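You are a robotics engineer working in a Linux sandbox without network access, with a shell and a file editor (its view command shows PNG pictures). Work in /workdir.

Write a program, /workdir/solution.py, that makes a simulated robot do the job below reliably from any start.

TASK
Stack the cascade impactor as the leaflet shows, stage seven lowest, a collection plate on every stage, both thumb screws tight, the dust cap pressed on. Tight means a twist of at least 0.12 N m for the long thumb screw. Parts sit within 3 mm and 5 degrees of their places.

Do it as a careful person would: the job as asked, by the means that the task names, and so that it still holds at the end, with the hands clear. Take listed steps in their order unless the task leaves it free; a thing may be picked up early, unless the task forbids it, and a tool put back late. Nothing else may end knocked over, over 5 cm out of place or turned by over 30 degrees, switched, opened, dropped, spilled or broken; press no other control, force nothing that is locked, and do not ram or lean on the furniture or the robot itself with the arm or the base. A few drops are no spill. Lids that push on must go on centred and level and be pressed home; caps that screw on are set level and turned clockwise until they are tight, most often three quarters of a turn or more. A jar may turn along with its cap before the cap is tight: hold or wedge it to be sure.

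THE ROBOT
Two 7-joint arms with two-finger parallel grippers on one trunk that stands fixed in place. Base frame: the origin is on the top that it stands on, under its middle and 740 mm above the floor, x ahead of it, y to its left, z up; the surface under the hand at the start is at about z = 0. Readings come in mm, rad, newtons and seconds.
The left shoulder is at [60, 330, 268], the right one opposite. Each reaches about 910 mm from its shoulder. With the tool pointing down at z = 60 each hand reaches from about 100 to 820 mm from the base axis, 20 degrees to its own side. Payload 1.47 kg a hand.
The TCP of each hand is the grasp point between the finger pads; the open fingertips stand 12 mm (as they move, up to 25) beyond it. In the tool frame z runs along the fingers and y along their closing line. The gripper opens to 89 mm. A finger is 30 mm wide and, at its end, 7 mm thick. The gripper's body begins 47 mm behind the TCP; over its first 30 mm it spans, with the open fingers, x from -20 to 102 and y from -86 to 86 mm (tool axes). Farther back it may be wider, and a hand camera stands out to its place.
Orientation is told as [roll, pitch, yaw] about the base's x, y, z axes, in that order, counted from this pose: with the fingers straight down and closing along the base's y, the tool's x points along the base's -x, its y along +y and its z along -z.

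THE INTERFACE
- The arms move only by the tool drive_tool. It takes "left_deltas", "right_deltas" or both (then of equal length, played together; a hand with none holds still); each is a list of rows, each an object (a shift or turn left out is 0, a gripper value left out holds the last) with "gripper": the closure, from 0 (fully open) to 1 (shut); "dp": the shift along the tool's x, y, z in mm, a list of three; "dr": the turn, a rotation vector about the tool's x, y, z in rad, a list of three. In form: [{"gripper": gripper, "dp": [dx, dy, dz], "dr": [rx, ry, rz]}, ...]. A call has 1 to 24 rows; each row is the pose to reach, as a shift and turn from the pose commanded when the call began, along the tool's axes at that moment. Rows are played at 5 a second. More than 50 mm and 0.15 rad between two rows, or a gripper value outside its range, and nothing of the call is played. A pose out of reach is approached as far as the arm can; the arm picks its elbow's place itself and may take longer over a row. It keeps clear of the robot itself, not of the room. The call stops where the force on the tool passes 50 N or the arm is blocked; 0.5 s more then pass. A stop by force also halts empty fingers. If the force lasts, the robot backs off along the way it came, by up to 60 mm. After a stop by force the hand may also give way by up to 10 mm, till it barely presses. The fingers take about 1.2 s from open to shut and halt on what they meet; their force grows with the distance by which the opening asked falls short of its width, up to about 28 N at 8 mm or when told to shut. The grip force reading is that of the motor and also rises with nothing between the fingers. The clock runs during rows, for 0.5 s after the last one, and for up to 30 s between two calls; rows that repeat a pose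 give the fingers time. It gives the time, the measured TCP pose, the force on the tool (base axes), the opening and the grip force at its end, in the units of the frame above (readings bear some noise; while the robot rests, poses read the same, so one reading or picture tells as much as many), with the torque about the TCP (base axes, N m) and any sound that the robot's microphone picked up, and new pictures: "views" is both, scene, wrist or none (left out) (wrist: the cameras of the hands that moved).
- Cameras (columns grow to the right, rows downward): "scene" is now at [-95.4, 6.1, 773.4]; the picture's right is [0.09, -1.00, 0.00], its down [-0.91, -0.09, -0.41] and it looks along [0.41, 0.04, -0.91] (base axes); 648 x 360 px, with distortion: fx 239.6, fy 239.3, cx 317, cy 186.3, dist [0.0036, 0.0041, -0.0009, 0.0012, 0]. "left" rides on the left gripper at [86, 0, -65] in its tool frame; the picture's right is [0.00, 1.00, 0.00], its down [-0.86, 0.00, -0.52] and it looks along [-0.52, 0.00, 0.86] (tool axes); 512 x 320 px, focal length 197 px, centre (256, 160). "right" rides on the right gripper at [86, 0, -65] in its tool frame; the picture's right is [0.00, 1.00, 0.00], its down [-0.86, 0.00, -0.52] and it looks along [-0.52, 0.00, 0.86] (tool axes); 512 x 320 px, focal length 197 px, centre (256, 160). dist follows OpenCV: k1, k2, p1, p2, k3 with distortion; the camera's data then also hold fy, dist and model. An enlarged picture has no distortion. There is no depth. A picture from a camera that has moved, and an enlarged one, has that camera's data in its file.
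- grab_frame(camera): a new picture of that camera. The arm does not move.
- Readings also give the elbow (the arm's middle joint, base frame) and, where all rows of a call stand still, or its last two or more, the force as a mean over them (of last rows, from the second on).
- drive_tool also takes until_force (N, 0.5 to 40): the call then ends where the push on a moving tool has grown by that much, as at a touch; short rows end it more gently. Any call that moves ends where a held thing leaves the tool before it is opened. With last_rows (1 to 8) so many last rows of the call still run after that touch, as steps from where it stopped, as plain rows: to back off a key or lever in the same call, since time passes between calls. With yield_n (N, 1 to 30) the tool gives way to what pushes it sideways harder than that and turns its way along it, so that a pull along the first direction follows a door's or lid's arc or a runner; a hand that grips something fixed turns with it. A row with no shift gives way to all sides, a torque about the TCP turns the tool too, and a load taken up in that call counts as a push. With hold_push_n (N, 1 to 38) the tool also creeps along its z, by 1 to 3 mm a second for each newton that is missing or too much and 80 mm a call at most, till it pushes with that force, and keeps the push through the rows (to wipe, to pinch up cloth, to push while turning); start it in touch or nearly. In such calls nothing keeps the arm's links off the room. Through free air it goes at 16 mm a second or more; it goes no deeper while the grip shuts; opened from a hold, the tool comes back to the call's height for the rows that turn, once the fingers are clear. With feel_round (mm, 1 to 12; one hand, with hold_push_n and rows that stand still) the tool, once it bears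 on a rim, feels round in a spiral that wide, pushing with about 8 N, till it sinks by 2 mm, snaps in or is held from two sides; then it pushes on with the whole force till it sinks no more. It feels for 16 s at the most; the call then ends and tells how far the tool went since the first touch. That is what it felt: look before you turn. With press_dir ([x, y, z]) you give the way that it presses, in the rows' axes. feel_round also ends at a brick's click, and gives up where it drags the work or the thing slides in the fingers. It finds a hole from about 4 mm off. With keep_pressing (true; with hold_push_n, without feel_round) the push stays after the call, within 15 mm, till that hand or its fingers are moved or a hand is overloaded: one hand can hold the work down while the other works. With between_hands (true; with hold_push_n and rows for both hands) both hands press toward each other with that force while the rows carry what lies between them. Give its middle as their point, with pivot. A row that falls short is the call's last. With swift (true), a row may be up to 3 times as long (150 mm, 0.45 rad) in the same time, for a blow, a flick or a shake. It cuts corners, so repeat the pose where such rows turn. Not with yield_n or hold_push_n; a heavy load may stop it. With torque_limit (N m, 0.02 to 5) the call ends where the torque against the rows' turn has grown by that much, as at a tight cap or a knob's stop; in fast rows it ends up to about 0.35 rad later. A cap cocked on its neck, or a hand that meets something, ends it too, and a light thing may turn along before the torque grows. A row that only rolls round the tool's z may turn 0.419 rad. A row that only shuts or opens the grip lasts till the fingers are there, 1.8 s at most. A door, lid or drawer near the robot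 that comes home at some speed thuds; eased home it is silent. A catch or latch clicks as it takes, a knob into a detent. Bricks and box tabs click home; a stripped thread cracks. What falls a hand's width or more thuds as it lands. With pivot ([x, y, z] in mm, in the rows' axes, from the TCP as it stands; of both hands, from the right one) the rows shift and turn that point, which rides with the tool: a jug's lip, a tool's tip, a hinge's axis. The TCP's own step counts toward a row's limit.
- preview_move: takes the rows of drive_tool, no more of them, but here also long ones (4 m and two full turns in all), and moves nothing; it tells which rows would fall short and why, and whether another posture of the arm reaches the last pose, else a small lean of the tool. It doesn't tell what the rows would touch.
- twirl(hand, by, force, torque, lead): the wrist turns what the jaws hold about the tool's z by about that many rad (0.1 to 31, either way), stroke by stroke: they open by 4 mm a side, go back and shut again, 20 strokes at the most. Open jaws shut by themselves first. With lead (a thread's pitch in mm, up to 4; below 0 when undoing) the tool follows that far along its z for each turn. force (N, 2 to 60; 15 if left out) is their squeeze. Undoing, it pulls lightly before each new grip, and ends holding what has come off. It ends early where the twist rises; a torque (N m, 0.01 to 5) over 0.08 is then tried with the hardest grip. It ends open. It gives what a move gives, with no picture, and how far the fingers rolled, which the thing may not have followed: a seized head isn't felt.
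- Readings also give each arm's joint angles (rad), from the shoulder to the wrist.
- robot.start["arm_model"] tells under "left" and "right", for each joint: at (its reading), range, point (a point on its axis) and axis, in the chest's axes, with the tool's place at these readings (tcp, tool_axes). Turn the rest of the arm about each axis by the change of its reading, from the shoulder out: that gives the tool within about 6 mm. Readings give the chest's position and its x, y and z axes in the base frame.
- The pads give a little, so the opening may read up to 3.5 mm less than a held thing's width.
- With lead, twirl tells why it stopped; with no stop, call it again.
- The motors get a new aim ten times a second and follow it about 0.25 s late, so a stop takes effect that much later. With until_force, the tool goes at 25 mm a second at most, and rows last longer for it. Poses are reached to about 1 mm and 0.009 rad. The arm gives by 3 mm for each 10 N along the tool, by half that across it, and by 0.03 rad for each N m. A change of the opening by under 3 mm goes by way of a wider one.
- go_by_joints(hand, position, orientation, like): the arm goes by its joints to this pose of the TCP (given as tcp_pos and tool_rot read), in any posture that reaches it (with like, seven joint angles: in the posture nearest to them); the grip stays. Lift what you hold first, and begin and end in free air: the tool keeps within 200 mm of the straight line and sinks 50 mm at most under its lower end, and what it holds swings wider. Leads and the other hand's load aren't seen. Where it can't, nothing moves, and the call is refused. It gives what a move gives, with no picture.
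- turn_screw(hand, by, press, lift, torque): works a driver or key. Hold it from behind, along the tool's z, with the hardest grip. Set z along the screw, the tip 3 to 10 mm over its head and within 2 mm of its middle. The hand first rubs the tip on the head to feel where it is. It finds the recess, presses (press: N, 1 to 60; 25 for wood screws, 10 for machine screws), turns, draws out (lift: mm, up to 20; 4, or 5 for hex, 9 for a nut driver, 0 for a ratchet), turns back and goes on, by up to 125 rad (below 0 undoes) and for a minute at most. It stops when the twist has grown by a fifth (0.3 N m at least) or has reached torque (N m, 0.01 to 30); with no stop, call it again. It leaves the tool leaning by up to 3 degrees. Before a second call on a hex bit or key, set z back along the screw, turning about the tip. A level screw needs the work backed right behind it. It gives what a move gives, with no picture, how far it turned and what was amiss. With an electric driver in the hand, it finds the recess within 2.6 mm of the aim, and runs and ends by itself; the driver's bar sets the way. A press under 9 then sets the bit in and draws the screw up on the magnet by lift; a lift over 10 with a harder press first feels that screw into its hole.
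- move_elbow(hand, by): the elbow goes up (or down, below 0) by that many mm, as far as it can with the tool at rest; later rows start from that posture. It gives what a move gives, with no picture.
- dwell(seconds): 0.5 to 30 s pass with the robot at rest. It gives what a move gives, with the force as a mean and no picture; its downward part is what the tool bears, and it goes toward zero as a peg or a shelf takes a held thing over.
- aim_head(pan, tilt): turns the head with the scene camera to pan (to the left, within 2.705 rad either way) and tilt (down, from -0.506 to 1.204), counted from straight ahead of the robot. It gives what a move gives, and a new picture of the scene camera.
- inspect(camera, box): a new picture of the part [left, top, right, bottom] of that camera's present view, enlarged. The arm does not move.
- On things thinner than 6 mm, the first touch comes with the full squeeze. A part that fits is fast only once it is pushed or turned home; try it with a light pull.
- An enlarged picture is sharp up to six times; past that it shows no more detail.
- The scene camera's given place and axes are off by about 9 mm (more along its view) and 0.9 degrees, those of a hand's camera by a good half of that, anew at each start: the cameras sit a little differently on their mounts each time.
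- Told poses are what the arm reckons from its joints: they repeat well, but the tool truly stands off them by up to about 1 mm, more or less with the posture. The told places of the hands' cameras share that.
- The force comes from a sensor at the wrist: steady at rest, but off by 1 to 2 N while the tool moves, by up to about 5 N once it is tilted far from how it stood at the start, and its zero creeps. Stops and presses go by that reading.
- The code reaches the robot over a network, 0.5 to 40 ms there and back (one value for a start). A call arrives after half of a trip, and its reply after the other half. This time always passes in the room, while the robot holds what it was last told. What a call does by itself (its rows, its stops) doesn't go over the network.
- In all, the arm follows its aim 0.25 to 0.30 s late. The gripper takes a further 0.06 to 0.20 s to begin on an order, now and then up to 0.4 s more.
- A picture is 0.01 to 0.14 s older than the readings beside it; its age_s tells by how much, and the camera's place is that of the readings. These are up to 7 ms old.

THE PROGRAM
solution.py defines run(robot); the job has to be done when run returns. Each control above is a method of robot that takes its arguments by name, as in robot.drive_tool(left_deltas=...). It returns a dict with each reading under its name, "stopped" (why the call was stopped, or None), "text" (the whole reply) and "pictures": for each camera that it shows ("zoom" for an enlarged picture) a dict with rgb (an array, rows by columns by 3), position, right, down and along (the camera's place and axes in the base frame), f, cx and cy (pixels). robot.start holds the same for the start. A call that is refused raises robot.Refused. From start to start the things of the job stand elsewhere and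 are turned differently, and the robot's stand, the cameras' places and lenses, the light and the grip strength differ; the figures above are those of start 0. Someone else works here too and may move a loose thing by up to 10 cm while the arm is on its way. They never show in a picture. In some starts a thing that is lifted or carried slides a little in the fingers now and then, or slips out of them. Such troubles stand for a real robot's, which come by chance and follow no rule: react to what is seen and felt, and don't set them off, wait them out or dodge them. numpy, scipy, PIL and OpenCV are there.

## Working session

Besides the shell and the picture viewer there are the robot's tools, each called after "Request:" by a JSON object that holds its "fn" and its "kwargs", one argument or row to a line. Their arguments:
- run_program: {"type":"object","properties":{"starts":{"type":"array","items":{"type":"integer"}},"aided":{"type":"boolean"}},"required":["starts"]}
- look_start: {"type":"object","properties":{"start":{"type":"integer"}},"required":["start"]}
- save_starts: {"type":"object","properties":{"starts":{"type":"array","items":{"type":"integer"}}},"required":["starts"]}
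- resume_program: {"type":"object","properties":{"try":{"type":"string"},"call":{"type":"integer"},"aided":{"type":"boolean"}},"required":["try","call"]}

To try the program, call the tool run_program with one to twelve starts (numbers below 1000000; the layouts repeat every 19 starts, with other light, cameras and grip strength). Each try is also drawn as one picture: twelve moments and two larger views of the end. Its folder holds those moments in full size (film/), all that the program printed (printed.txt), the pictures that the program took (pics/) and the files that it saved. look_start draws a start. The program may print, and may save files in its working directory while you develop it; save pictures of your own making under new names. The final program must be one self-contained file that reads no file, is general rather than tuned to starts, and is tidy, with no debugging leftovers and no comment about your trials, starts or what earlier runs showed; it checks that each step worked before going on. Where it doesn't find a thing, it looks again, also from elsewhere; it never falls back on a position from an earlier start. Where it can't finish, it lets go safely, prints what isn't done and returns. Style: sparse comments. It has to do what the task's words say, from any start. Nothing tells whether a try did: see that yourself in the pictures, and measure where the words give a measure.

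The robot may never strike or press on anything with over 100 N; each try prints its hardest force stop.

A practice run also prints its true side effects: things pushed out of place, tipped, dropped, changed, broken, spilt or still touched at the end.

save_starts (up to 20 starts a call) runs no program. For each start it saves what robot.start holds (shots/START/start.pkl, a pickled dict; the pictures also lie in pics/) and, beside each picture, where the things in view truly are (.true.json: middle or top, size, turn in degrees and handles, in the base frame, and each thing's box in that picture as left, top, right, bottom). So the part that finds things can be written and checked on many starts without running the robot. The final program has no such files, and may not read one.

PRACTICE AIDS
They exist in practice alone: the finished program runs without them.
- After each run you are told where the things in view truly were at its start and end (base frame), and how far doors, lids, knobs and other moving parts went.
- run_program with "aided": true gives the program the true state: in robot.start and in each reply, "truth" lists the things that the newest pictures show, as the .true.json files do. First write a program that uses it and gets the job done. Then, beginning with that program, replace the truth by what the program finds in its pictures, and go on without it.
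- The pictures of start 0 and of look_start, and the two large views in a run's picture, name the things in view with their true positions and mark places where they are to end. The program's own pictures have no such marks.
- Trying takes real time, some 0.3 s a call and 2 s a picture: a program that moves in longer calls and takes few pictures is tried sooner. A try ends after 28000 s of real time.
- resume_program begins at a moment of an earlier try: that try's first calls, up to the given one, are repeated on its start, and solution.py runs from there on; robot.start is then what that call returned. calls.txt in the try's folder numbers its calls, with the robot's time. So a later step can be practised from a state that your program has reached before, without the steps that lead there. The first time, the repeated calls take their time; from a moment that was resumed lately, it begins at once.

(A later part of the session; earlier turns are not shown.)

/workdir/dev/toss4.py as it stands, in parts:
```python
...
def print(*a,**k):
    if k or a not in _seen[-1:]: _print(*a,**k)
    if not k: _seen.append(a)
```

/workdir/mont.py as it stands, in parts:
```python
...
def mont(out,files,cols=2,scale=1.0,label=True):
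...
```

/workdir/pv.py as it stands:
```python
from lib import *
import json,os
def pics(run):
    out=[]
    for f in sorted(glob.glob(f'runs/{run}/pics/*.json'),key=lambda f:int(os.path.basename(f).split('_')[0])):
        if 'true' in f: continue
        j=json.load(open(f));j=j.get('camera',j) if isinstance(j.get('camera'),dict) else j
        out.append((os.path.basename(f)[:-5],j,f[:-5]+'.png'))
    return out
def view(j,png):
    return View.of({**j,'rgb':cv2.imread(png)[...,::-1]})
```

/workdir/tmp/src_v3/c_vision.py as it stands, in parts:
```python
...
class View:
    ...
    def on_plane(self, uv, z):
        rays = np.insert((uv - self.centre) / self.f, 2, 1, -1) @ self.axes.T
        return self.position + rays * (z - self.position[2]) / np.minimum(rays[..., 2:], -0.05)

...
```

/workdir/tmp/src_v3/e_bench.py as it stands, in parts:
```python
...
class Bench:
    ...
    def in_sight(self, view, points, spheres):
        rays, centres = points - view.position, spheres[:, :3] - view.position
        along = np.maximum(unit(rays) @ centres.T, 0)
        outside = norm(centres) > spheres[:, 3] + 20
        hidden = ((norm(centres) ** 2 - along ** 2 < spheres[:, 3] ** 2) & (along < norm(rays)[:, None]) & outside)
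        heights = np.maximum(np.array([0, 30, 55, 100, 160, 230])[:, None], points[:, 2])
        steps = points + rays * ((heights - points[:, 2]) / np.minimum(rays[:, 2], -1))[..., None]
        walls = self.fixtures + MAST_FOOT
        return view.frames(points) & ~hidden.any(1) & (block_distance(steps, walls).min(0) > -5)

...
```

View /workdir/tmp/m.png

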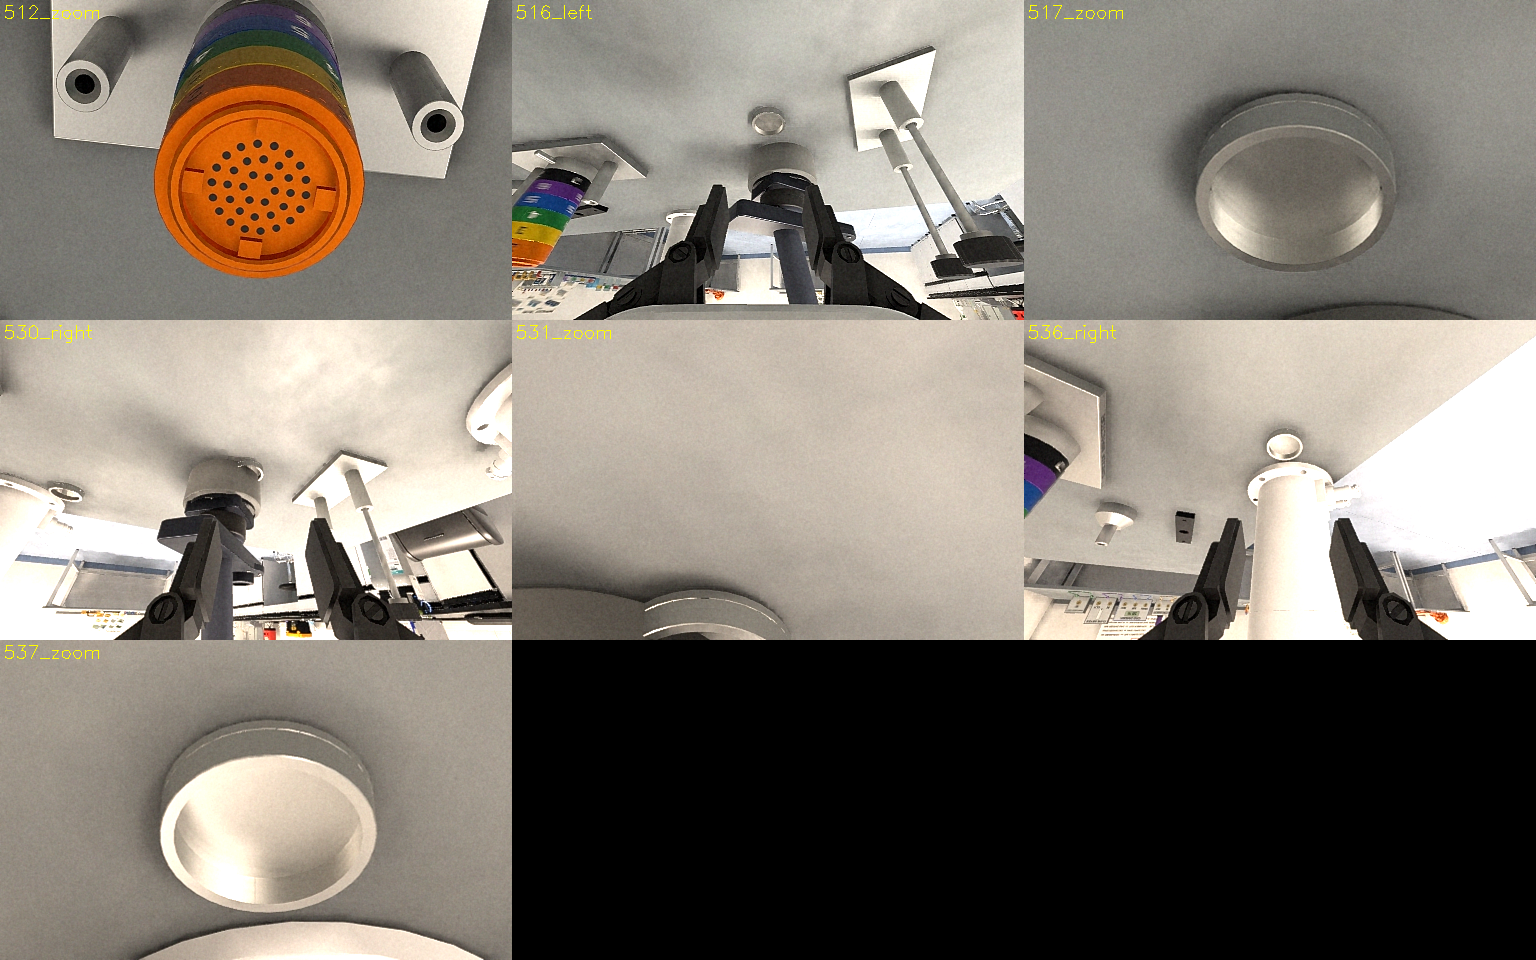

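```bash
cd /workdir; tail -28 runs/045_start247/calls.txt | tr '\n' ';'; echo; OMP_NUM_THREADS=1 python3 - <<'E'
from pv import *
ims=[]
for n,j,png in pics('045_start247'):
    k=int(n.split('_')[0])
    if k>=600 and 'zoom' in n and j['f']>450:
        v=view(j,png);print(n,np.round(j['position']),v.on_plane(v.size/2,5).round(),end=' | ')
    if 965<=k:
        im=np.clip(cv2.imread(png)*1.3,0,255).astype(np.uint8);cv2.putText(im,n,(3,18),0,.6,(0,255,255),1);ims.append(im)
mont('tmp/m.png',ims[-12:],4,.7)
E
cat src/e_bench.py | sed -n '1,/def go(/p'
```

```text
947 1473.1 s inspect;948 1475.7 s go_by_joints;949 1475.8 s inspect;950 1480.4 s go_by_joints;951 1480.4 s inspect;952 1487.3 s go_by_joints;953 1487.3 s inspect;954 1490.1 s go_by_joints;955 1490.1 s inspect;956 1494.5 s go_by_joints;957 1494.5 s inspect;958 1502.3 s go_by_joints;959 1503.7 s go_by_joints;960 1505.2 s go_by_joints;961 1508.2 s go_by_joints;962 1509.6 s go_by_joints;963 1512.5 s go_by_joints;964 1512.6 s inspect;965 1513.6 s go_by_joints;966 1517.6 s go_by_joints;967 1517.6 s inspect;968 1518.7 s go_by_joints;969 1521.1 s go_by_joints;970 1521.1 s inspect;971 1528.1 s go_by_joints;972 1530.1 s go_by_joints;973 1532.0 s go_by_joints;974 1533.4 s go_by_joints;
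601_zoom [332.  93. 348.] [233. 196.   5.] | 620_zoom [-100.    0.  770.] [692. 764.   5.] | 621_zoom [-100.    0.  770.] [219. 634.   5.] | 622_zoom [-100.    0.  770.] [-119.  540.    5.] | 623_zoom [-100.    0.  770.] [693. -24.   5.] | 624_zoom [-100.    0.  770.] [219. -20.   5.] | 625_zoom [-100.    0.  770.] [-119.  -18.    5.] | 626_zoom [-100.    0.  770.] [ 692. -807.    5.] | 627_zoom [-100.    0.  770.] [ 220. -671.    5.] | 628_zoom [-100.    0.  770.] [-118. -572.    5.] | 672_zoom [333.  92. 375.] [233. 193.   5.] | 673_zoom [333.  92. 375.] [234. 195.   5.] | 688_zoom [ 463. -116.  227.] [431. -65.   5.] | 690_zoom [489. -19. 227.] [439. -50.   5.] | 693_zoom [366. -90. 228.] [417. -58.   5.] | 695_zoom [274. 124. 240.] [311. 175.   5.] | 702_zoom [260. 235. 329.] [306. 188.   5.] | 715_zoom [284.  71. 330.] [235. 114.   5.] | 729_zoom [333.  92. 375.] [233. 195.   5.] | 730_zoom [333.  92. 375.] [234. 196.   5.] | 747_zoom [274. 124. 241.] [311. 175.   5.] | 753_zoom [260. 236. 330.] [305. 188.   5.] | 765_zoom [283.  71. 330.] [234. 113.   5.] | 785_zoom [332.  93. 375.] [233. 194.   5.] | 786_zoom [332.  93. 375.] [234. 196.   5.] | 802_zoom [275. 123. 240.] [312. 175.   5.] | 808_zoom [260. 235. 330.] [305. 188.   5.] | 821_zoom [284.  72. 331.] [235. 113.   5.] | 845_zoom [-424. -383.  229.] [-365. -354.    5.] | 847_zoom [-373. -294.  228.] [-344. -353.    5.] | 849_zoom [-336. -432.  228.] [-365. -375.    5.] | 856_zoom [-465. -215.  226.] [-430. -166.    5.] | 858_zoom [-368. -188.  228.] [-417. -154.    5.] | 869_zoom [-458. -165.  228.] [-433. -106.    5.] | 871_zoom [-509.  -77.  228.] [-449. -102.    5.] | 873_zoom [-370. -115.  228.] [-429.  -91.    5.] | 895_zoom [332.  92. 374.] [235. 195.   5.] | 896_zoom [332.  92. 374.] [234. 195.   5.]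 | 919_zoom [-445. -185.  227.] [-421. -126.    5.] | 921_zoom [-489.  -80.  228.] [-439. -115.    5.] | 923_zoom [-358.  -97.  228.] [-417. -119.    5.] | 939_zoom [-342.  -73.  228.] [-409.  -79.    5.] | 966_zoom [332.  92. 375.] [236. 195.   5.] | 967_zoom [332.  92. 375.] [234. 197.   5.] | 998_zoom [-437. -103.  228.] [-401.  -55.    5.] | 1000_zoom [-436.   20.  228.] [-404.  -32.    5.] | 1002_zoom [-332.  -60.  228.] [-390.  -37.    5.] | 1010_zoom [-440. -233.  228.] [-405. -185.    5.] | 1012_zoom [-342. -208.  228.] [-391. -174.    5.] | 1017_zoom [-455. -167.  228.] [-430. -109.    5.] | 1019_zoom [-505.  -80.  228.] [-445. -104.    5.] | 1021_zoom [-367. -117.  228.] [-425.  -93.    5.] | 1028_zoom [274. 123. 239.] [310. 175.   5.] | 1034_zoom [260. 235. 330.] [305. 188.   5.] | 

# ---------------------------------------------------------------- the bench: what stands where, and ways through it

HEAD_TILT = 1.2
HOVER = 115.0
PARTS = (['base', 'filter', 'cone', 'yoke', 'cap', 'screw', 'screw'] + ['plate'] * len(STAGE_ORDER)
         + [f'{colour} stage' for colour in STAGE_ORDER])


def hand_fits(tool, low, high, axes, blocks, margin=1.0):
    hand = np.linspace(low, high, 9)[:, None] + tool[:, :3] @ axes.T
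    return (block_distance(hand, blocks) - tool[:, 3]).min() > margin


def way_up(thing, axes):
    """How a hand comes and goes, for each mm of height: along its fingers where a part lies free on the table."""
    return axes[:, 2] / axes[2, 2] if thing and thing.at[2] < 1 else UP


def crowding(gap):
    return np.where(gap > 1, 10 / (np.clip(gap, 1, 30) + 2), np.inf)


class Way:
    """How an arm works at a tool pose: its postures from there up, and where the other arm parks."""

    def __init__(self, arm, cost, tcp, axes, tool, postures):
        self.arm, self.cost, self.tcp, self.axes, self.tool, self.postures = arm, cost, tcp, axes, tool, postures
        self.park = None


class Bench:
    def __init__(self, robot):
        self.readings = dict(robot.start)
        self.arms = [Arm(robot, hand, self.readings) for hand in SIDE]
        self.call = self.arms[0].call
        self.things, self.fixtures, self.screw_stand, self.stack = [], [], [], []
        self.leaflet = self.cells = self.unseen = self.fallen = None
        self.fell_at = 300 * heading(0)
        self.failed_ways = []
        self.on_table = [np.zeros(3)]

    def other(self, arm):
        return self.arms[arm is self.arms[0]]

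    def named(self, name):
        return [thing for thing in self.things if thing.name == name]

    def blocks(self, without=None):
        loose = [b for thing in self.things + self.stack if thing is not without for b in thing.blocks()]
        return MAST_FOOT + ARM_FEET + self.fixtures + self.screw_stand + loose

    def body(self, arm):
        centres, radii = arm_spheres(arm.hand, arm.joints, arm.spheres())
        radii[COLUMN - 1] = SHOULDER_RADIUS
        return np.c_[centres[0], radii]

    def space(self, arm, without=None):
        return Space(arm.hand, arm.spheres(), self.blocks(without), np.vstack([self.body(self.other(arm)), MAST]))

    def go(self, arm, q):
```

View /workdir/tmp/m.png

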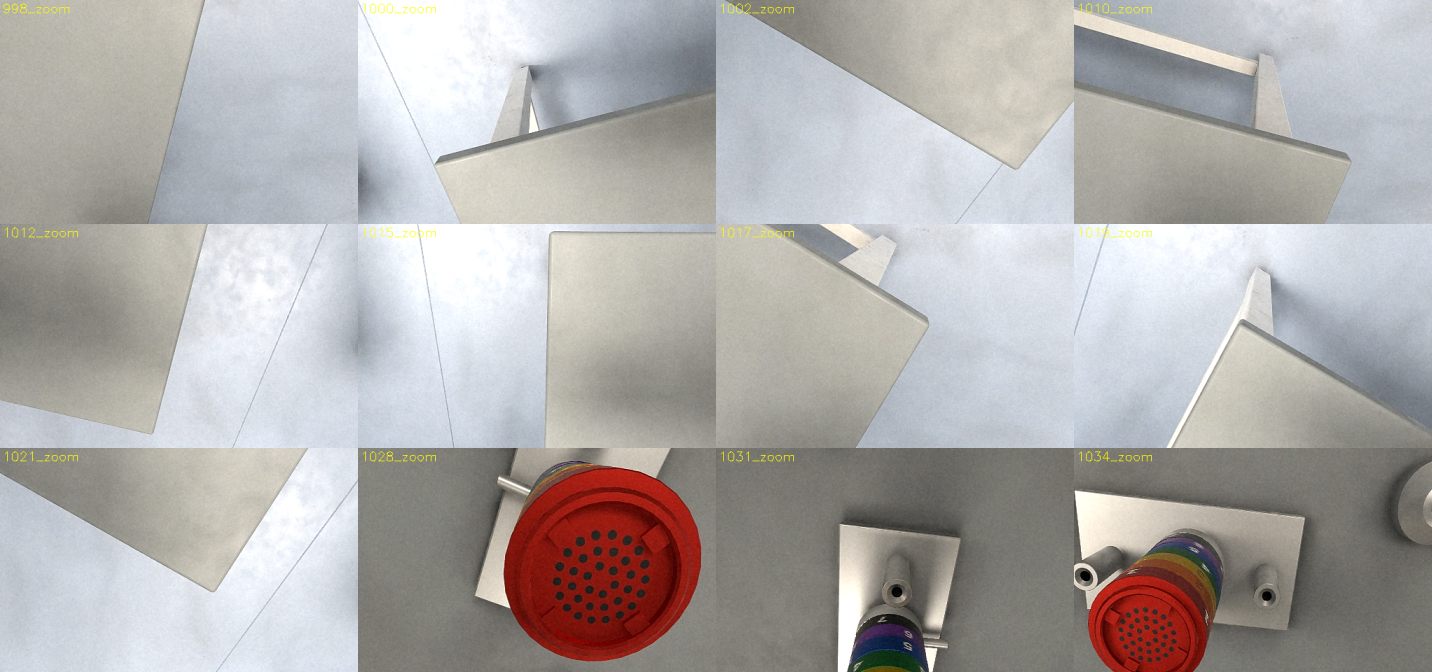

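```bash
cd /workdir; ls runs/045_start247/film runs/045_start253/film; tail -3 runs/045_start247/calls.txt; cat src/e_bench.py | sed -n '/def withdraw/,$p'; sed -n '/^def tumbled/,$p' src/c_vision.py
```

```text
runs/045_start247/film:
00_0s.png
01_50s.png
02_102s.png
03_149s.png
04_236s.png
05_368s.png
06_562s.png
07_730s.png
08_866s.png
09_1015s.png
10_1262s.png
11_1533s.png

runs/045_start253/film:
00_0s.png
01_39s.png
02_66s.png
03_108s.png
04_159s.png
05_224s.png
06_280s.png
07_387s.png
08_531s.png
09_699s.png
10_777s.png
11_900s.png
972 1530.1 s go_by_joints
973 1532.0 s go_by_joints
974 1533.4 s go_by_joints
    def withdraw(self, arm):
        """Parks an arm where it is out of the other's way."""
        parks = self.parks(arm)
        parks = parks[np.argsort(np.sin(parks[:, 0]) > 0.5, kind='stable')]
        for park in parks[self.space(arm).clearance(parks) > 10][:7:2]:
            with suppress(Blocked):
                return self.go(arm, park)
        raise Blocked(f'the {arm.hand} arm cannot withdraw')

    # looking

    def in_sight(self, view, points, spheres):
        rays, centres = points - view.position, spheres[:, :3] - view.position
        along = np.maximum(unit(rays) @ centres.T, 0)
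        outside = norm(centres) > spheres[:, 3] + 20
        hidden = ((norm(centres) ** 2 - along ** 2 < spheres[:, 3] ** 2) & (along < norm(rays)[:, None]) & outside)
        heights = np.maximum(np.array([0, 30, 55, 100, 160, 230])[:, None], points[:, 2])
        steps = points + rays * ((heights - points[:, 2]) / np.minimum(rays[:, 2], -1))[..., None]
        walls = self.fixtures + MAST_FOOT
        return view.frames(points) & ~hidden.any(1) & (block_distance(steps, walls).min(0) > -5)

    def covered(self, view, cells, spheres, zoom=1):
        """The places at which a view would show a part whole and large enough."""
        good = legible(view, cells, zoom)
        for corner in 24 * grid([-1, 1], [-1, 1], [0.3]):
            good[good] = self.in_sight(view, cells[good] + corner, spheres)
        return good

    def screens(self):
        """Spheres that hide what lies behind them."""
        stack = [np.r_[thing.at + 9 * UP, 30] for thing in self.stack if thing.kind in (STAGE, CONE, YOKE)]
        knobs = [np.r_[thing.at + 135 * UP, 17] for thing in self.things + self.stack if thing.kind is SCREW]
        return np.vstack([self.body(arm) for arm in self.arms] + [MAST] + stack + knobs)

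    def scan(self, view, rough):
        """Brings the map up to date with what a view shows."""
        spheres = self.screens()
        self.unseen[self.covered(view, self.cells, spheres)] *= 0.03
        self.things = [thing for thing in self.things if rough or thing.kind in (BASE, SCREW)
                       or not self.covered(view, thing.at[None], spheres)[0] or not bare(view, thing.at, 30)]
        for found in detect(view, lambda points: self.in_sight(view, points, spheres), 25 if rough else 5)[::-1]:
            found.rough = rough
            self.note(found)

    def note(self, found):
        if self.stack and (found.kind is BASE or overlap(found, self.named('base')[0])):
            return
        if found.kind is FILTER and self.stack:
            found.kind = PLATE
        if found.kind is not FILTER and self.lacking(found.name) < 1:
            return
        rivals = [thing for thing in self.things if (thing.kind is SCREW) == (found.kind is SCREW) and (
            overlap(thing, found) or found.resembles(thing) and apart(thing.at, found.at) < 36)]
        if self.fallen and found.resembles(self.fallen) and found.kind is not SCREW:
            if not any(found.resembles(thing) for thing in rivals):
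                return
        if not all(found.outranks(thing) for thing in rivals):
            return
        if found.kind in (PLATE, FILTER):
            found.filter_votes += 0.9 * sum(thing.filter_votes for thing in rivals)
            found.kind = FILTER if found.filter_votes > 0 and not self.stack else PLATE
        found.relayed = any(thing.relayed for thing in rivals)
        self.things = [thing for thing in self.things if thing not in rivals] + [found]
        if found.kind not in (PLATE, FILTER):
            near = [thing for thing in self.named(found.name) if apart(thing.at, found.at) < 190 or thing.kind is BASE]
            for moved in near[::-1][self.lacking(found.name):]:
                self.things.remove(moved)
        screws = [thing.at * [1, 1, 0] for thing in self.named('screw')]
        if len(screws) == 2 and abs(apart(*screws) - 70) < 15:
            self.screw_stand = [block(np.mean(screws, 0), STAND_FLOOR, 3, (60, 35), bearing(screws[1] - screws[0]))]
            self.screw_stand += [block(at, STAND_HEIGHT, 12) for at in screws]

    def lacking(self, name):
        """How many parts of this name should still be on the table."""
        used = self.stack + [arm.load.thing for arm in self.arms if arm.load]
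        return PARTS.count(name) - sum(thing.name == name for thing in used)

    def mosaic(self, whole, zoom, take):
        """One large view, pieced together from enlarged pictures."""
        view = View(whole.position, whole.axes, whole.f * zoom, (whole.centre + 0.5) * zoom - 0.5,
                    cv2.resize(whole.rgb, None, fx=zoom, fy=zoom, interpolation=cv2.INTER_CUBIC))
        size = whole.size / zoom * 1.06
        for corner in grid(*np.linspace(0, whole.size - size, zoom).T):
            tile = take(np.r_[corner, corner + size].astype(int).tolist())
            scale = view.f / tile.f
            warp = np.c_[np.eye(2) * scale, view.centre - (tile.centre - 3) * scale]
            sharp = cv2.warpAffine(tile.rgb[3:-3, 3:-3], warp, tuple(view.size.tolist()), borderValue=[np.nan] * 3)
            inside = ~np.isnan(sharp)
            view.rgb[inside] = sharp[inside] * view.rgb[inside].mean() / sharp[inside].mean()
        return view

    def overview(self, pan):
        """What the head sees, at the camera's own size and enlarged."""
        view = View.of(self.call('aim_head', pan=pan, tilt=HEAD_TILT)['pictures']['scene'])
        sharp = self.mosaic(view, 3, lambda box: View.of(
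            self.call('inspect', camera='scene', box=box)['pictures']['zoom']))
        view.rgb = cv2.resize(sharp.rgb, tuple(view.size.tolist()), interpolation=cv2.INTER_AREA)
        return view, sharp

    def survey(self):
        for arm in self.arms:
            azimuth = bearing(arm.pose[0] - shoulder(arm.hand)) * joint_signs(arm.hand)[0]
            arm.jump(DRAWN_IN + [azimuth, 0, 0, 0, 0, 0, arm.joints[6]])
            arm.jump(PARKED + azimuth * np.eye(7)[0])
        for pan in (0.0, 0.5, -0.5):
            view, sharp = self.overview(pan)
            leaflet = self.leaflet = find_leaflet(view)
            if leaflet:
                break
        else:
            raise Trouble('the leaflet and the wall behind it are not in sight')
        wall, facing = find_wall(view, *leaflet)
        self.fixtures = leaflet_blocks(*leaflet) + [block(wall + 500 * heading(facing), 2000, 0, (500, 2000), facing)]
        cells = grid(np.arange(-330, 880, 30.0), np.arange(-930, 931, 30.0), [0.0])
        in_reach = np.min([apart(cells, shoulder(hand)) for hand in SIDE], 0) < 800
        on_table = ((wall - cells) @ heading(facing) < TABLE_DEPTH) & (block_distance(cells, self.blocks()) > 10)
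        self.cells = cells[in_reach & on_table]
        self.unseen = np.ones(len(self.cells))
        self.scan(sharp, True)
        for _ in range(8):
            if all(len(self.named(name)) >= PARTS.count(name) for name in PARTS):
                break
            self.look_elsewhere()
        self.on_table += [thing.at for thing in self.things] + [leaflet[0]]

    def look_elsewhere(self):
        """Looks with a hand's camera from where it shows the most of what is least known; gives the view."""
        places = np.array([thing.at for thing in self.things] + self.on_table)
        weights = self.unseen * (np.exp(-apart(self.cells[:, None], places).min(1) / 90) + 0.01)
        likely = np.argsort(-weights)[:160]
        outlooks = []
        for arm in self.arms:
            fixed = np.vstack([self.body(a)[:COLUMN] for a in self.arms] + [MAST])
            tool = arm.spheres()
            for azimuth, radius, twist in grid(np.arange(-2.8, 2.9, 0.4), [240, 370, 500], [-1.5, 0, 1.5]):
                tcp = shoulder(arm.hand) * [1, 1, 0] + radius * heading(azimuth) + 330 * UP
                axes = down(azimuth + np.pi + twist)
                spheres = np.vstack([fixed, np.c_[tcp + tool[:, :3] @ axes.T, tool[:, 3]]])
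                shown = likely[self.covered(arm.camera(tcp, axes), self.cells[likely], spheres, 2)]
                outlooks.append((weights[shown].sum(), arm, tcp, axes, shown))
        for _, arm, tcp, axes, shown in sorted(outlooks, key=lambda outlook: -outlook[0]):
            way = self.plan([arm], [(tcp, axes, 0)], arm.spheres(), 0)
            if way and way.cost < 1.2 and self.approach(way):
                self.unseen[shown] *= 0.5
                view = self.mosaic(arm.picture(), 2, arm.picture)
                self.scan(view, not arm.calibrated)
                return view
        return None
def tumbled(views, kind, at, others):
    """The best (support, waist, axis) of a turned part that lies anyhow near a place, but not at the other waists."""
    def best(waists, ups, blur):
        scores = support(views, kind, waists, ups, blur) * np.all(norm(waists[:, None] - others) > 12, 1)
        scores /= 1 + (apart(waists, at) / 80) ** 2
        return np.c_[scores, waists, ups + 0 * waists][scores.argmax()]

    step = 0.1 if kind is SCREW else np.pi / 11
    tilts = [1.3, 1.5, 1.7] if kind is SCREW else np.arange(7 if kind is FILTER else 12) * step
    attitudes = [np.sin(tilt) * heading(way) + np.cos(tilt) * UP for tilt in tilts
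                 for way in np.linspace(0, 2 * np.pi, int(2 * np.pi * np.sin(tilt) / step) + 1, endpoint=False)]
    places = at * [1, 1, 0] + grid(*[np.arange(-36, 37, 3.0)] * 2, [0, 10, 21])
    guesses = np.array([best(places + waist_height(kind, up) * UP, up[None], 1.6) for up in attitudes])
    poses = distinct(guesses[np.argsort(-guesses[:, 0])] * [1, 1, 1, 1, 30, 30, 30], 13, 20)
    chance = np.random.default_rng(0)
    for pose, spread in product(poses, 2.5 * 0.8 ** np.arange(12)):
        shifts, turns = np.insert(chance.normal(0, spread, (2, 120, 3)), 0, 0, 1)
        pose[:] = best(pose[1:4] + shifts, unit(unit(pose[4:]) + 2 * turns / min(kind.size, 80)), spread / 2)
    DEBUG('poses', *[(round(p[0], 2), int(np.degrees(np.arccos(p[6])))) for p in poses[np.argsort(-poses[:, 0])[:8]]])
    pose = poses[poses[:, 0].argmax()]
    return pose[0], pose[1:4], pose[4:]


def hollow(views, at):
    """Whether the cap shows its dark inside."""
    inside, rim = (np.mean([shade(view, at, CAP.height, radii) for view in views]) for radii in ((4, 7), (10.3,)))
    return inside < 0.8 * rim


def has_colour(view, at, thing):
    colour = thing.colour or {CAP: 'red', SCREW: 'black'}.get(thing.kind, 'grey')
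    return colour_name(shade(view, at, at[2], (2, 4, 12))[:48]) == colour


def strays(view, thing, near, in_the_open):
    """Where something of a fallen part's size and colour lies on the open table, the likeliest place first."""
    uv = grid(*[np.arange(0, n, 4) + 1.5 for n in view.size])
    ground, spots = view.on_plane(uv, 0), view.on_plane(uv, thing.kind.width / 3)
    shown = legible(view, ground)
    shown[shown] = in_the_open(ground[shown])
    mask = cv2.resize(shown.reshape(view.size // 4).T.astype(np.float32), tuple(view.size.tolist()))
    strong = view.edges(1) * (mask * (norm(view.edges(1)) > 0.45))[..., None]
    # unlike a shadow or the table's rim, a part has edges that run in all directions
    spread = thing.kind.width / 3 * view.f / view.position[2]
    clutter = cv2.GaussianBlur(norm(strong), (0, 0), spread) - norm(cv2.GaussianBlur(strong, (0, 0), spread))
    clutter = clutter[2::4, 2::4].T.ravel() * shown * spread
    likely = np.argsort(-clutter / (apart(spots, near) + 200))[:1000]
    spots = spots[likely[clutter[likely] > 0.25]]
    return distinct(spots[[has_colour(view, at, thing) for at in spots]], 45, 3)


LEAFLET_HALF_WIDTH, LEAFLET_RUN, LEAFLET_HEIGHT, LEAFLET_FOOT, TABLE_DEPTH = 210.0, 140.0, 264.0, 190.0, 900.0


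def find_leaflet(view):
    """The middle of the leaflet's front edge and the bearing in which it leans back, or None."""
    def sheet(across, up):
        return np.stack(np.broadcast_arrays(up * LEAFLET_RUN, across * LEAFLET_HALF_WIDTH, up * LEAFLET_HEIGHT), -1)

    grey = np.log(view.rgb.mean(2) + 10)
    ink = np.minimum(cv2.morphologyEx(grey, cv2.MORPH_BLACKHAT, np.ones((7, 7))), 0.3)
    ink = cv2.GaussianBlur(ink, (0, 0), 3)
    inside = sheet(*grid(np.linspace(-0.85, 0.85, 7), np.linspace(0.1, 0.8, 5)).T)
    beside = sheet(*np.vstack([grid([-1.2, 1.2], [0.1, 0.4, 0.8]), grid([-0.7, 0, 0.7], [-0.1, 1.15])]).T)
    places = grid(np.arange(150, 800, 15.0), np.arange(-550, 550, 15.0), [0.0])
    corners = sheet(np.array([-1, 1, 1, -1, -1]), np.array([0, 0, 1, 1, 0]))
    outline = np.vstack([line(a, b, (-1, 0, 0.5), 8) for a, b in zip(corners, corners[1:])])
    fits = []
    for yaw in np.arange(-1.4, 1.41, 0.1):
        on, off = (lookup(ink, view.pixels(places[:, None] + points @ turn(2, yaw).T)) for points in (inside, beside))
        printed = np.sqrt(on).mean(1) - 0.5 * np.sqrt(off).mean(1)
        fits.append(view.fit(outline, places[printed.argmax()], turn(2, yaw), 70, 0, (0, 0, 0.08)))

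    def merit(fit):
        paper, table = (lookup(grey, view.pixels(fit[0] + sheet(*np.vstack([
            grid(np.linspace(-1, 1, 20), [-out]), grid([-1 - out, 1 + out], np.linspace(0, 0.5, 8))]).T) @ fit[1].T))
            for out in (-0.02, 0.04))
        return fit[2] + np.clip(paper - table, 0, 0.25).mean()

    fits = sorted(fits, key=merit)[-8:]
    at, axes, score = max(fits + [view.fit(outline, *fit[:2], 25, 30, (0, 0, 0.12)) for fit in fits], key=merit)
    return (view.on_plane(view.pixels(at), 0), bearing(axes[:, 0])) if score > 0.22 else None


def leaflet_blocks(at, yaw, margin=8.0):
    fronts = np.arange(8) / 8 * LEAFLET_RUN
    return [block(at + (front + LEAFLET_FOOT) / 2 * heading(yaw), (k + 1) / 8 * LEAFLET_HEIGHT, margin,
                  ((LEAFLET_FOOT - front) / 2, LEAFLET_HALF_WIDTH + 10), yaw) for k, front in enumerate(fronts)]


def find_wall(view, at, yaw):
    """A point and the bearing of the wall, from the dark ledge at the table's back behind the leaflet."""
    grey = np.log(view.rgb.mean(2) + 10)
    along = np.r_[-700:-250:15, 250:700:15][:, None]
    best = []
    for angle in yaw + np.arange(-0.22, 0.221, 0.015):
        for distance in np.arange(200, 400, 5.0):
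            ledge = at + distance * heading(angle) + along * heading(angle + np.pi / 2)
            front, dark, back = (lookup(grey, view.pixels(ledge + d * heading(angle)), cv2.BORDER_REPLICATE)
                                 for d in (-25, 0, 55))
            best.append((np.clip(np.minimum(front, back) - dark, 0, 0.3).mean(), distance, angle))
    score, distance, angle = max(best)
    if score < 0.04:
        distance, angle = 220, yaw
    return at + (distance + 10) * heading(angle), angle
```

View /workdir/runs/045_start253/film.png

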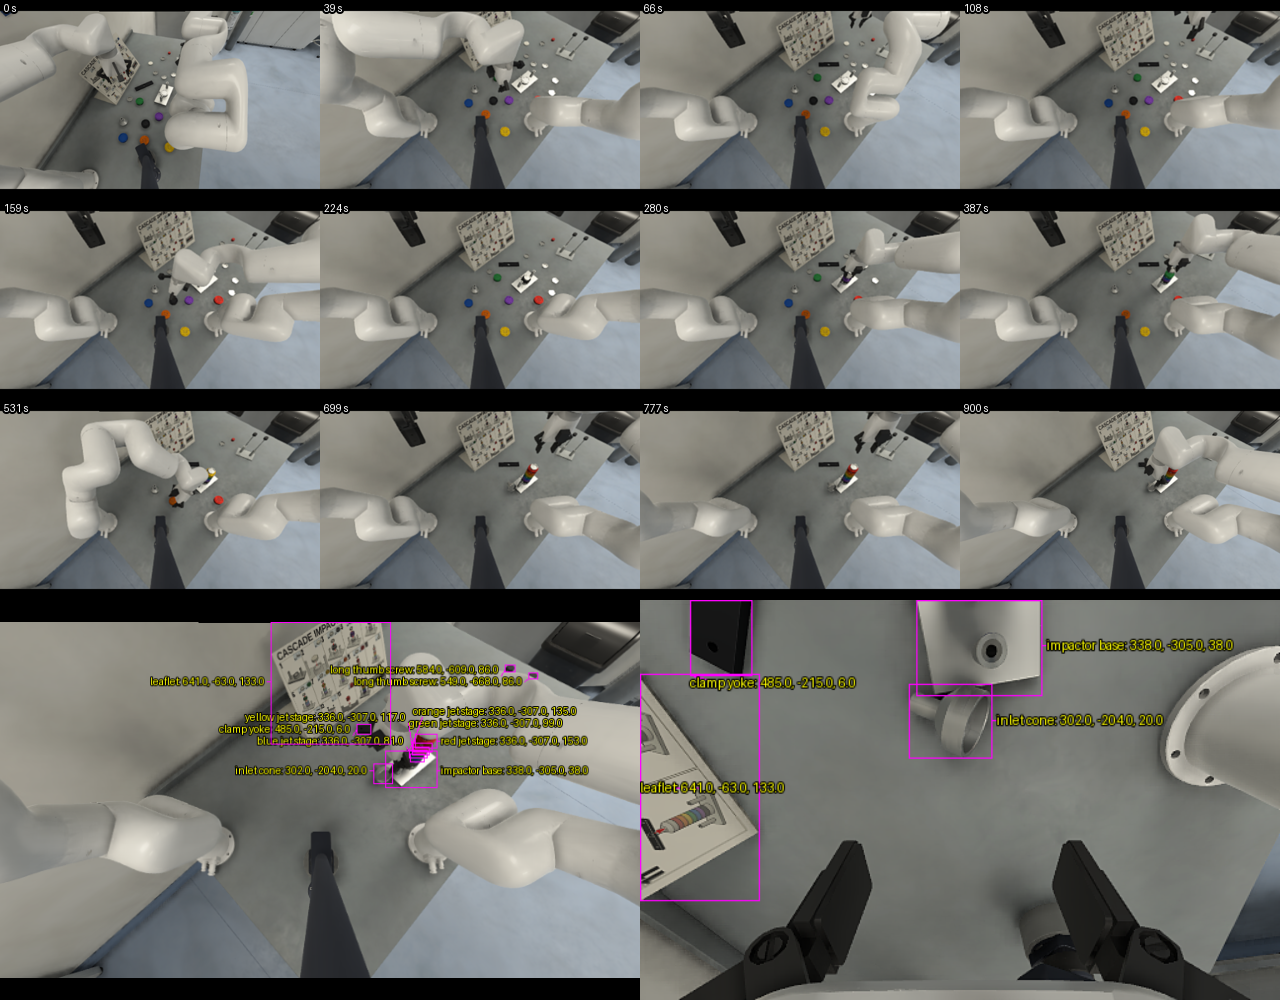

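```bash
cd /workdir; ls; wc -l solution.py src/*.py; diff solution.py tmp/final_v3.py && echo same
```

```text
build.py
chk.py
data.py
dev
ed.py
endm.py
exp_common.py
final.py
kin0.py
lg.sh
lib.py
lib0.py
lint.py
map.py
mont.py
pics
plot.py
pv.py
runs
shots
sim.py
solution.py
src
st.py
start0
synth.py
t1.py
t10.py
t11.py
t12.py
t13.py
t14.py
t15.py
t16.py
t17.py
t18.py
t19.py
t2.py
t20.py
t21.py
t22.py
t23.py
t24.py
t25.py
t26.py
t27.py
t28.py
t29.py
t3.py
t30.py
t31.py
t32.py
t33.py
t34.py
t35.py
t36.py
t37.py
t38.py
t4.py
t40.py
t41.py
t42.py
t43.py
t44.py
t45.py
t46.py
t47.py
t48.py
t49.py
t5.py
t50.py
t51.py
t52.py
t53.py
t54.py
t55.py
t6.py
t7.py
t8.py
t9.py
td.py
tmp
vw.py
  2350 solution.py
   356 src/a_geometry.py
   131 src/b_parts.py
   393 src/c_vision.py
   194 src/d_arm.py
   292 src/e_bench.py
   376 src/f_handling.py
   141 src/g_recovery.py
   500 src/h_job.py
  4733 total
same
```

```bash
cd /workdir; cat src/g_recovery.py
```

```text
# ---------------------------------------------------------------- parts that have fallen

RIGHTING_LEANS = [-0.5, -0.25, 0.0, 0.25, 0.5, 0.75, 0.9, 1.02]
ON_ITS_SIDE, SCREW_LYING = 1.62, 1.51


def righting_grasps(thing, waist, up):
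    """The (tcp, axes, cost, load) of grasps that stand a fallen part up, or else lay it down to be taken anew."""
    kind, hand, tip = thing.kind, fingers_for(thing.kind), fingertip(thing.kind.width)
    goals, least_lean, lying = {0.0: 0.65}, RIGHTING_LEANS[0], ON_ITS_SIDE
    if kind is SCREW:
        goals, least_lean, lying = {0.0: 0.01}, -0.8, SCREW_LYING
    if up[2] < 0.4:
        goals.update({lying: 0.06, -lying: 0.06})
    contacts = grid(np.arange(-8, 9, 2.0), [0], tip - np.arange(-1, 8.0))

    def lowest(lean):
        return (hand[:, :3] @ down(0, lean)[2] - hand[:, 3]).min() - contacts @ down(0, lean)[2]

    grasps = []
    for yaw, lean, goal in product(bearing(up) + YAWS, RIGHTING_LEANS, goals):
        along, across, upward = up @ turn(2, yaw)
        last_lean = np.clip(lean + wrap(goal - np.arctan2(along, upward)), least_lean, RIGHTING_LEANS[-1])
        axes = down(yaw, lean)
        level = axes @ down(0, last_lean).T
        miss, rest = norm(up @ level - turn(1, goal) @ UP), waist_height(kind, up @ level)
        off_the_table = np.minimum(lowest(lean) + waist[2], lowest(last_lean) + rest) > 2.5
        hold = np.where(off_the_table, tip - contacts[:, 2] - np.abs(contacts[:, 0]) / 4, -np.inf)
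        if miss < goals[goal] and abs(across) < 0.45 and off_the_table.any() and (kind is not SCREW or last_lean < 0.3):
            tcp = waist - axes @ contacts[hold.argmax()]
            cost = abs(lean) + 1.5 * abs(last_lean) + 2 * miss + 3 * abs(goal) + 6 * abs(across) - hold.max() / 8
            grasps.append((tcp, axes, cost, Load(thing, (tcp, axes), waist - rest * level[:, 2], level, up @ level)))
    return grasps


class Recovery(Handling):
    def in_the_open(self, view, points):
        """Which points of the table a view shows with nothing known on them or before them."""
        clear = self.in_sight(view, points, self.screens() + [0, 0, 0, 3])
        for height in np.arange(0, 160, 12):
            ray = points + (view.position - points) * height / view.position[2]
            clear &= block_distance(ray, self.blocks()) > 8 + height / 10
        return clear

    def look_round(self, at):
        """Looks at a place from three sides; gives the (support, waist, axis) of the fallen part there, or None."""
        kind, arms, yaws, views = self.fallen.kind, self.arms, YAWS, []
        with suppress(Blocked):
            while len(views) < 3:
                poses = [(at + z * UP + 15 * heading(yaw), down(yaw), z / 100) for yaw in yaws for z in (150, 240)]
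                way = self.reach(partial(self.plan, arms, poses, hand_spheres(FULL_OPENING), 0), FULL_OPENING)
                views.append(way.arm.close_up(at, min(kind.size + 20, 60)))
                arms, yaws = [way.arm], yaws[np.abs(wrap(yaws - yaw_of(way.axes))) > 1.4]
        if len(views) < 2:
            return None
        others = [t.at + t.kind.waist * UP for t in self.things + self.stack if t.kind.width == kind.width]
        others += [base.at + z * UP for base in self.named('base') for z in range(15, 70, 10)]
        score, waist, up = tumbled(views, kind, at, np.reshape(others, (-1, 3)))
        DEBUG('round', at, len(views), [round(score, 2)], waist, up, [has_colour(view, waist, self.fallen) for view in views])
        if score < 0.18 or not any(has_colour(view, waist, self.fallen) for view in views):
            return None
        if abs(up[2]) > 0.97 and waist[2] < waist_height(kind, np.sign(up[2]) * UP) + 2.5:
            up = UP * (np.sign(up[2]) if kind is not CAP else -1 if hollow(views, waist) else 1)
            waist[2] = waist_height(kind, up)
        return score, waist, up

    def search(self):
        """Looks about for the fallen part and gives its pose, unless it stands ready to be taken."""
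        thing, tried, poses = self.fallen, [], []
        on_the_base = [base.at + end * heading(base.yaw) + 25 * UP for base in self.named('base') for end in (50, -50)]
        self.unseen = np.maximum(self.unseen, np.exp(-apart(self.cells, self.fell_at) / 300))
        self.doubt(self.fell_at)
        for other_places in ([], on_the_base, [], []):
            view = not poses and self.look_elsewhere()
            if not view or len(self.named(thing.name)) >= self.lacking(thing.name):
                break
            for at in [*strays(view, thing, self.fell_at, partial(self.in_the_open, view)), *other_places]:
                if all(apart(at, place) > 30 for place in tried) and all(pose[0] < 0.26 for pose in poses):
                    poses += filter(None, [self.look_round(at)])
                    tried.append(at)
        return max(poses, key=lambda pose: pose[0], default=None)

    def plan_righting(self, grasps):
        kind = self.fallen.kind
        return self.plan(self.arms, [grasp[:3] for grasp in grasps], fingers_for(kind), max(HOVER, kind.size + 35))

    def take_fallen(self, waist, up):
        """Lifts the fallen part, and gives the arm that holds it."""
        kind, grasps = self.fallen.kind, righting_grasps(self.fallen, waist, up)
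        way = self.reach(partial(self.plan_righting, grasps), kind.width + FINGER_GAP)
        arm, height = way.arm, way.arm.aim[0][2]
        DEBUG('righting', way.arm.hand, way.cost, len(grasps), np.arcsin(way.axes[2, 0]), next(load for tcp, _, _, load in grasps if tcp is way.tcp).lean, way.postures[0])
        if not self.grasp(arm, Thing(kind, waist), way.axes, way.tcp):
            self.failed_ways.append(way)
            raise Trouble(f'the fallen {self.fallen.name} could not be taken up')
        arm.load = next(load for tcp, _, _, load in grasps if tcp is way.tcp)
        arm.shift((height - way.tcp[2]) * UP, step=12)
        return arm

    def lay_out(self, arm):
        """Lays the held screw so that a hand gets at its knob end-on, and gives the knob's place."""
        for spot, yaw in product(self.free_spots(YOKE, [arm]), YAWS):
            axis = turn(2, yaw) @ arm.load.up
            knob = spot + 70 * axis * [1, 1, 0]
            if self.room(YOKE, spot, np.array([yaw])) > 6:
                onward = self.plan_righting(righting_grasps(self.fallen, knob + SCREW.width / 2 * UP, axis))
                way = onward and onward.cost < 3.3 and self.plan_release([arm], arm.load, knob, [yaw])
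                if way and self.approach(way):
                    DEBUG('lay out', knob, axis, onward.cost, way.cost)
                    self.lower(arm, knob, yaw, 10)
                    self.let_go(arm)
                    return knob
        raise Blocked('no room to lay the screw out')

    def put_fallen_down(self, arm):
        if self.fallen.kind is SCREW:
            self.fell_at = self.lay_out(arm)
        else:
            self.set_aside(arm, {})
            self.fell_at = self.things.pop().at

    def recover(self):
        """Finds the part that has fallen, and stands it up where it has toppled; a screw stays in the hand."""
        thing, pose = self.fallen, self.search()
        for _ in range(6):
            if not pose:
                return
            _, self.fell_at, up = pose
            if up[2] == 1:
                return self.things.append(Thing(thing.kind, self.fell_at * [1, 1, 0], colour=thing.colour))
            if thing.kind is SCREW and not self.plan_righting(righting_grasps(thing, self.fell_at, up)):
                self.fell_at += self.pull_clear(Thing(ROD, (self.fell_at - 85 * up) * [1, 1, 0], bearing(up)))
            else:
                arm = self.take_fallen(self.fell_at, up)
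                if thing.kind is SCREW and arm.load.up[2] > 0.9:
                    return
                self.put_fallen_down(arm)
            pose = self.look_round(self.fell_at + 12 * UP) or self.search()
        raise Trouble(f'the {thing.name} does not stay upright')
```

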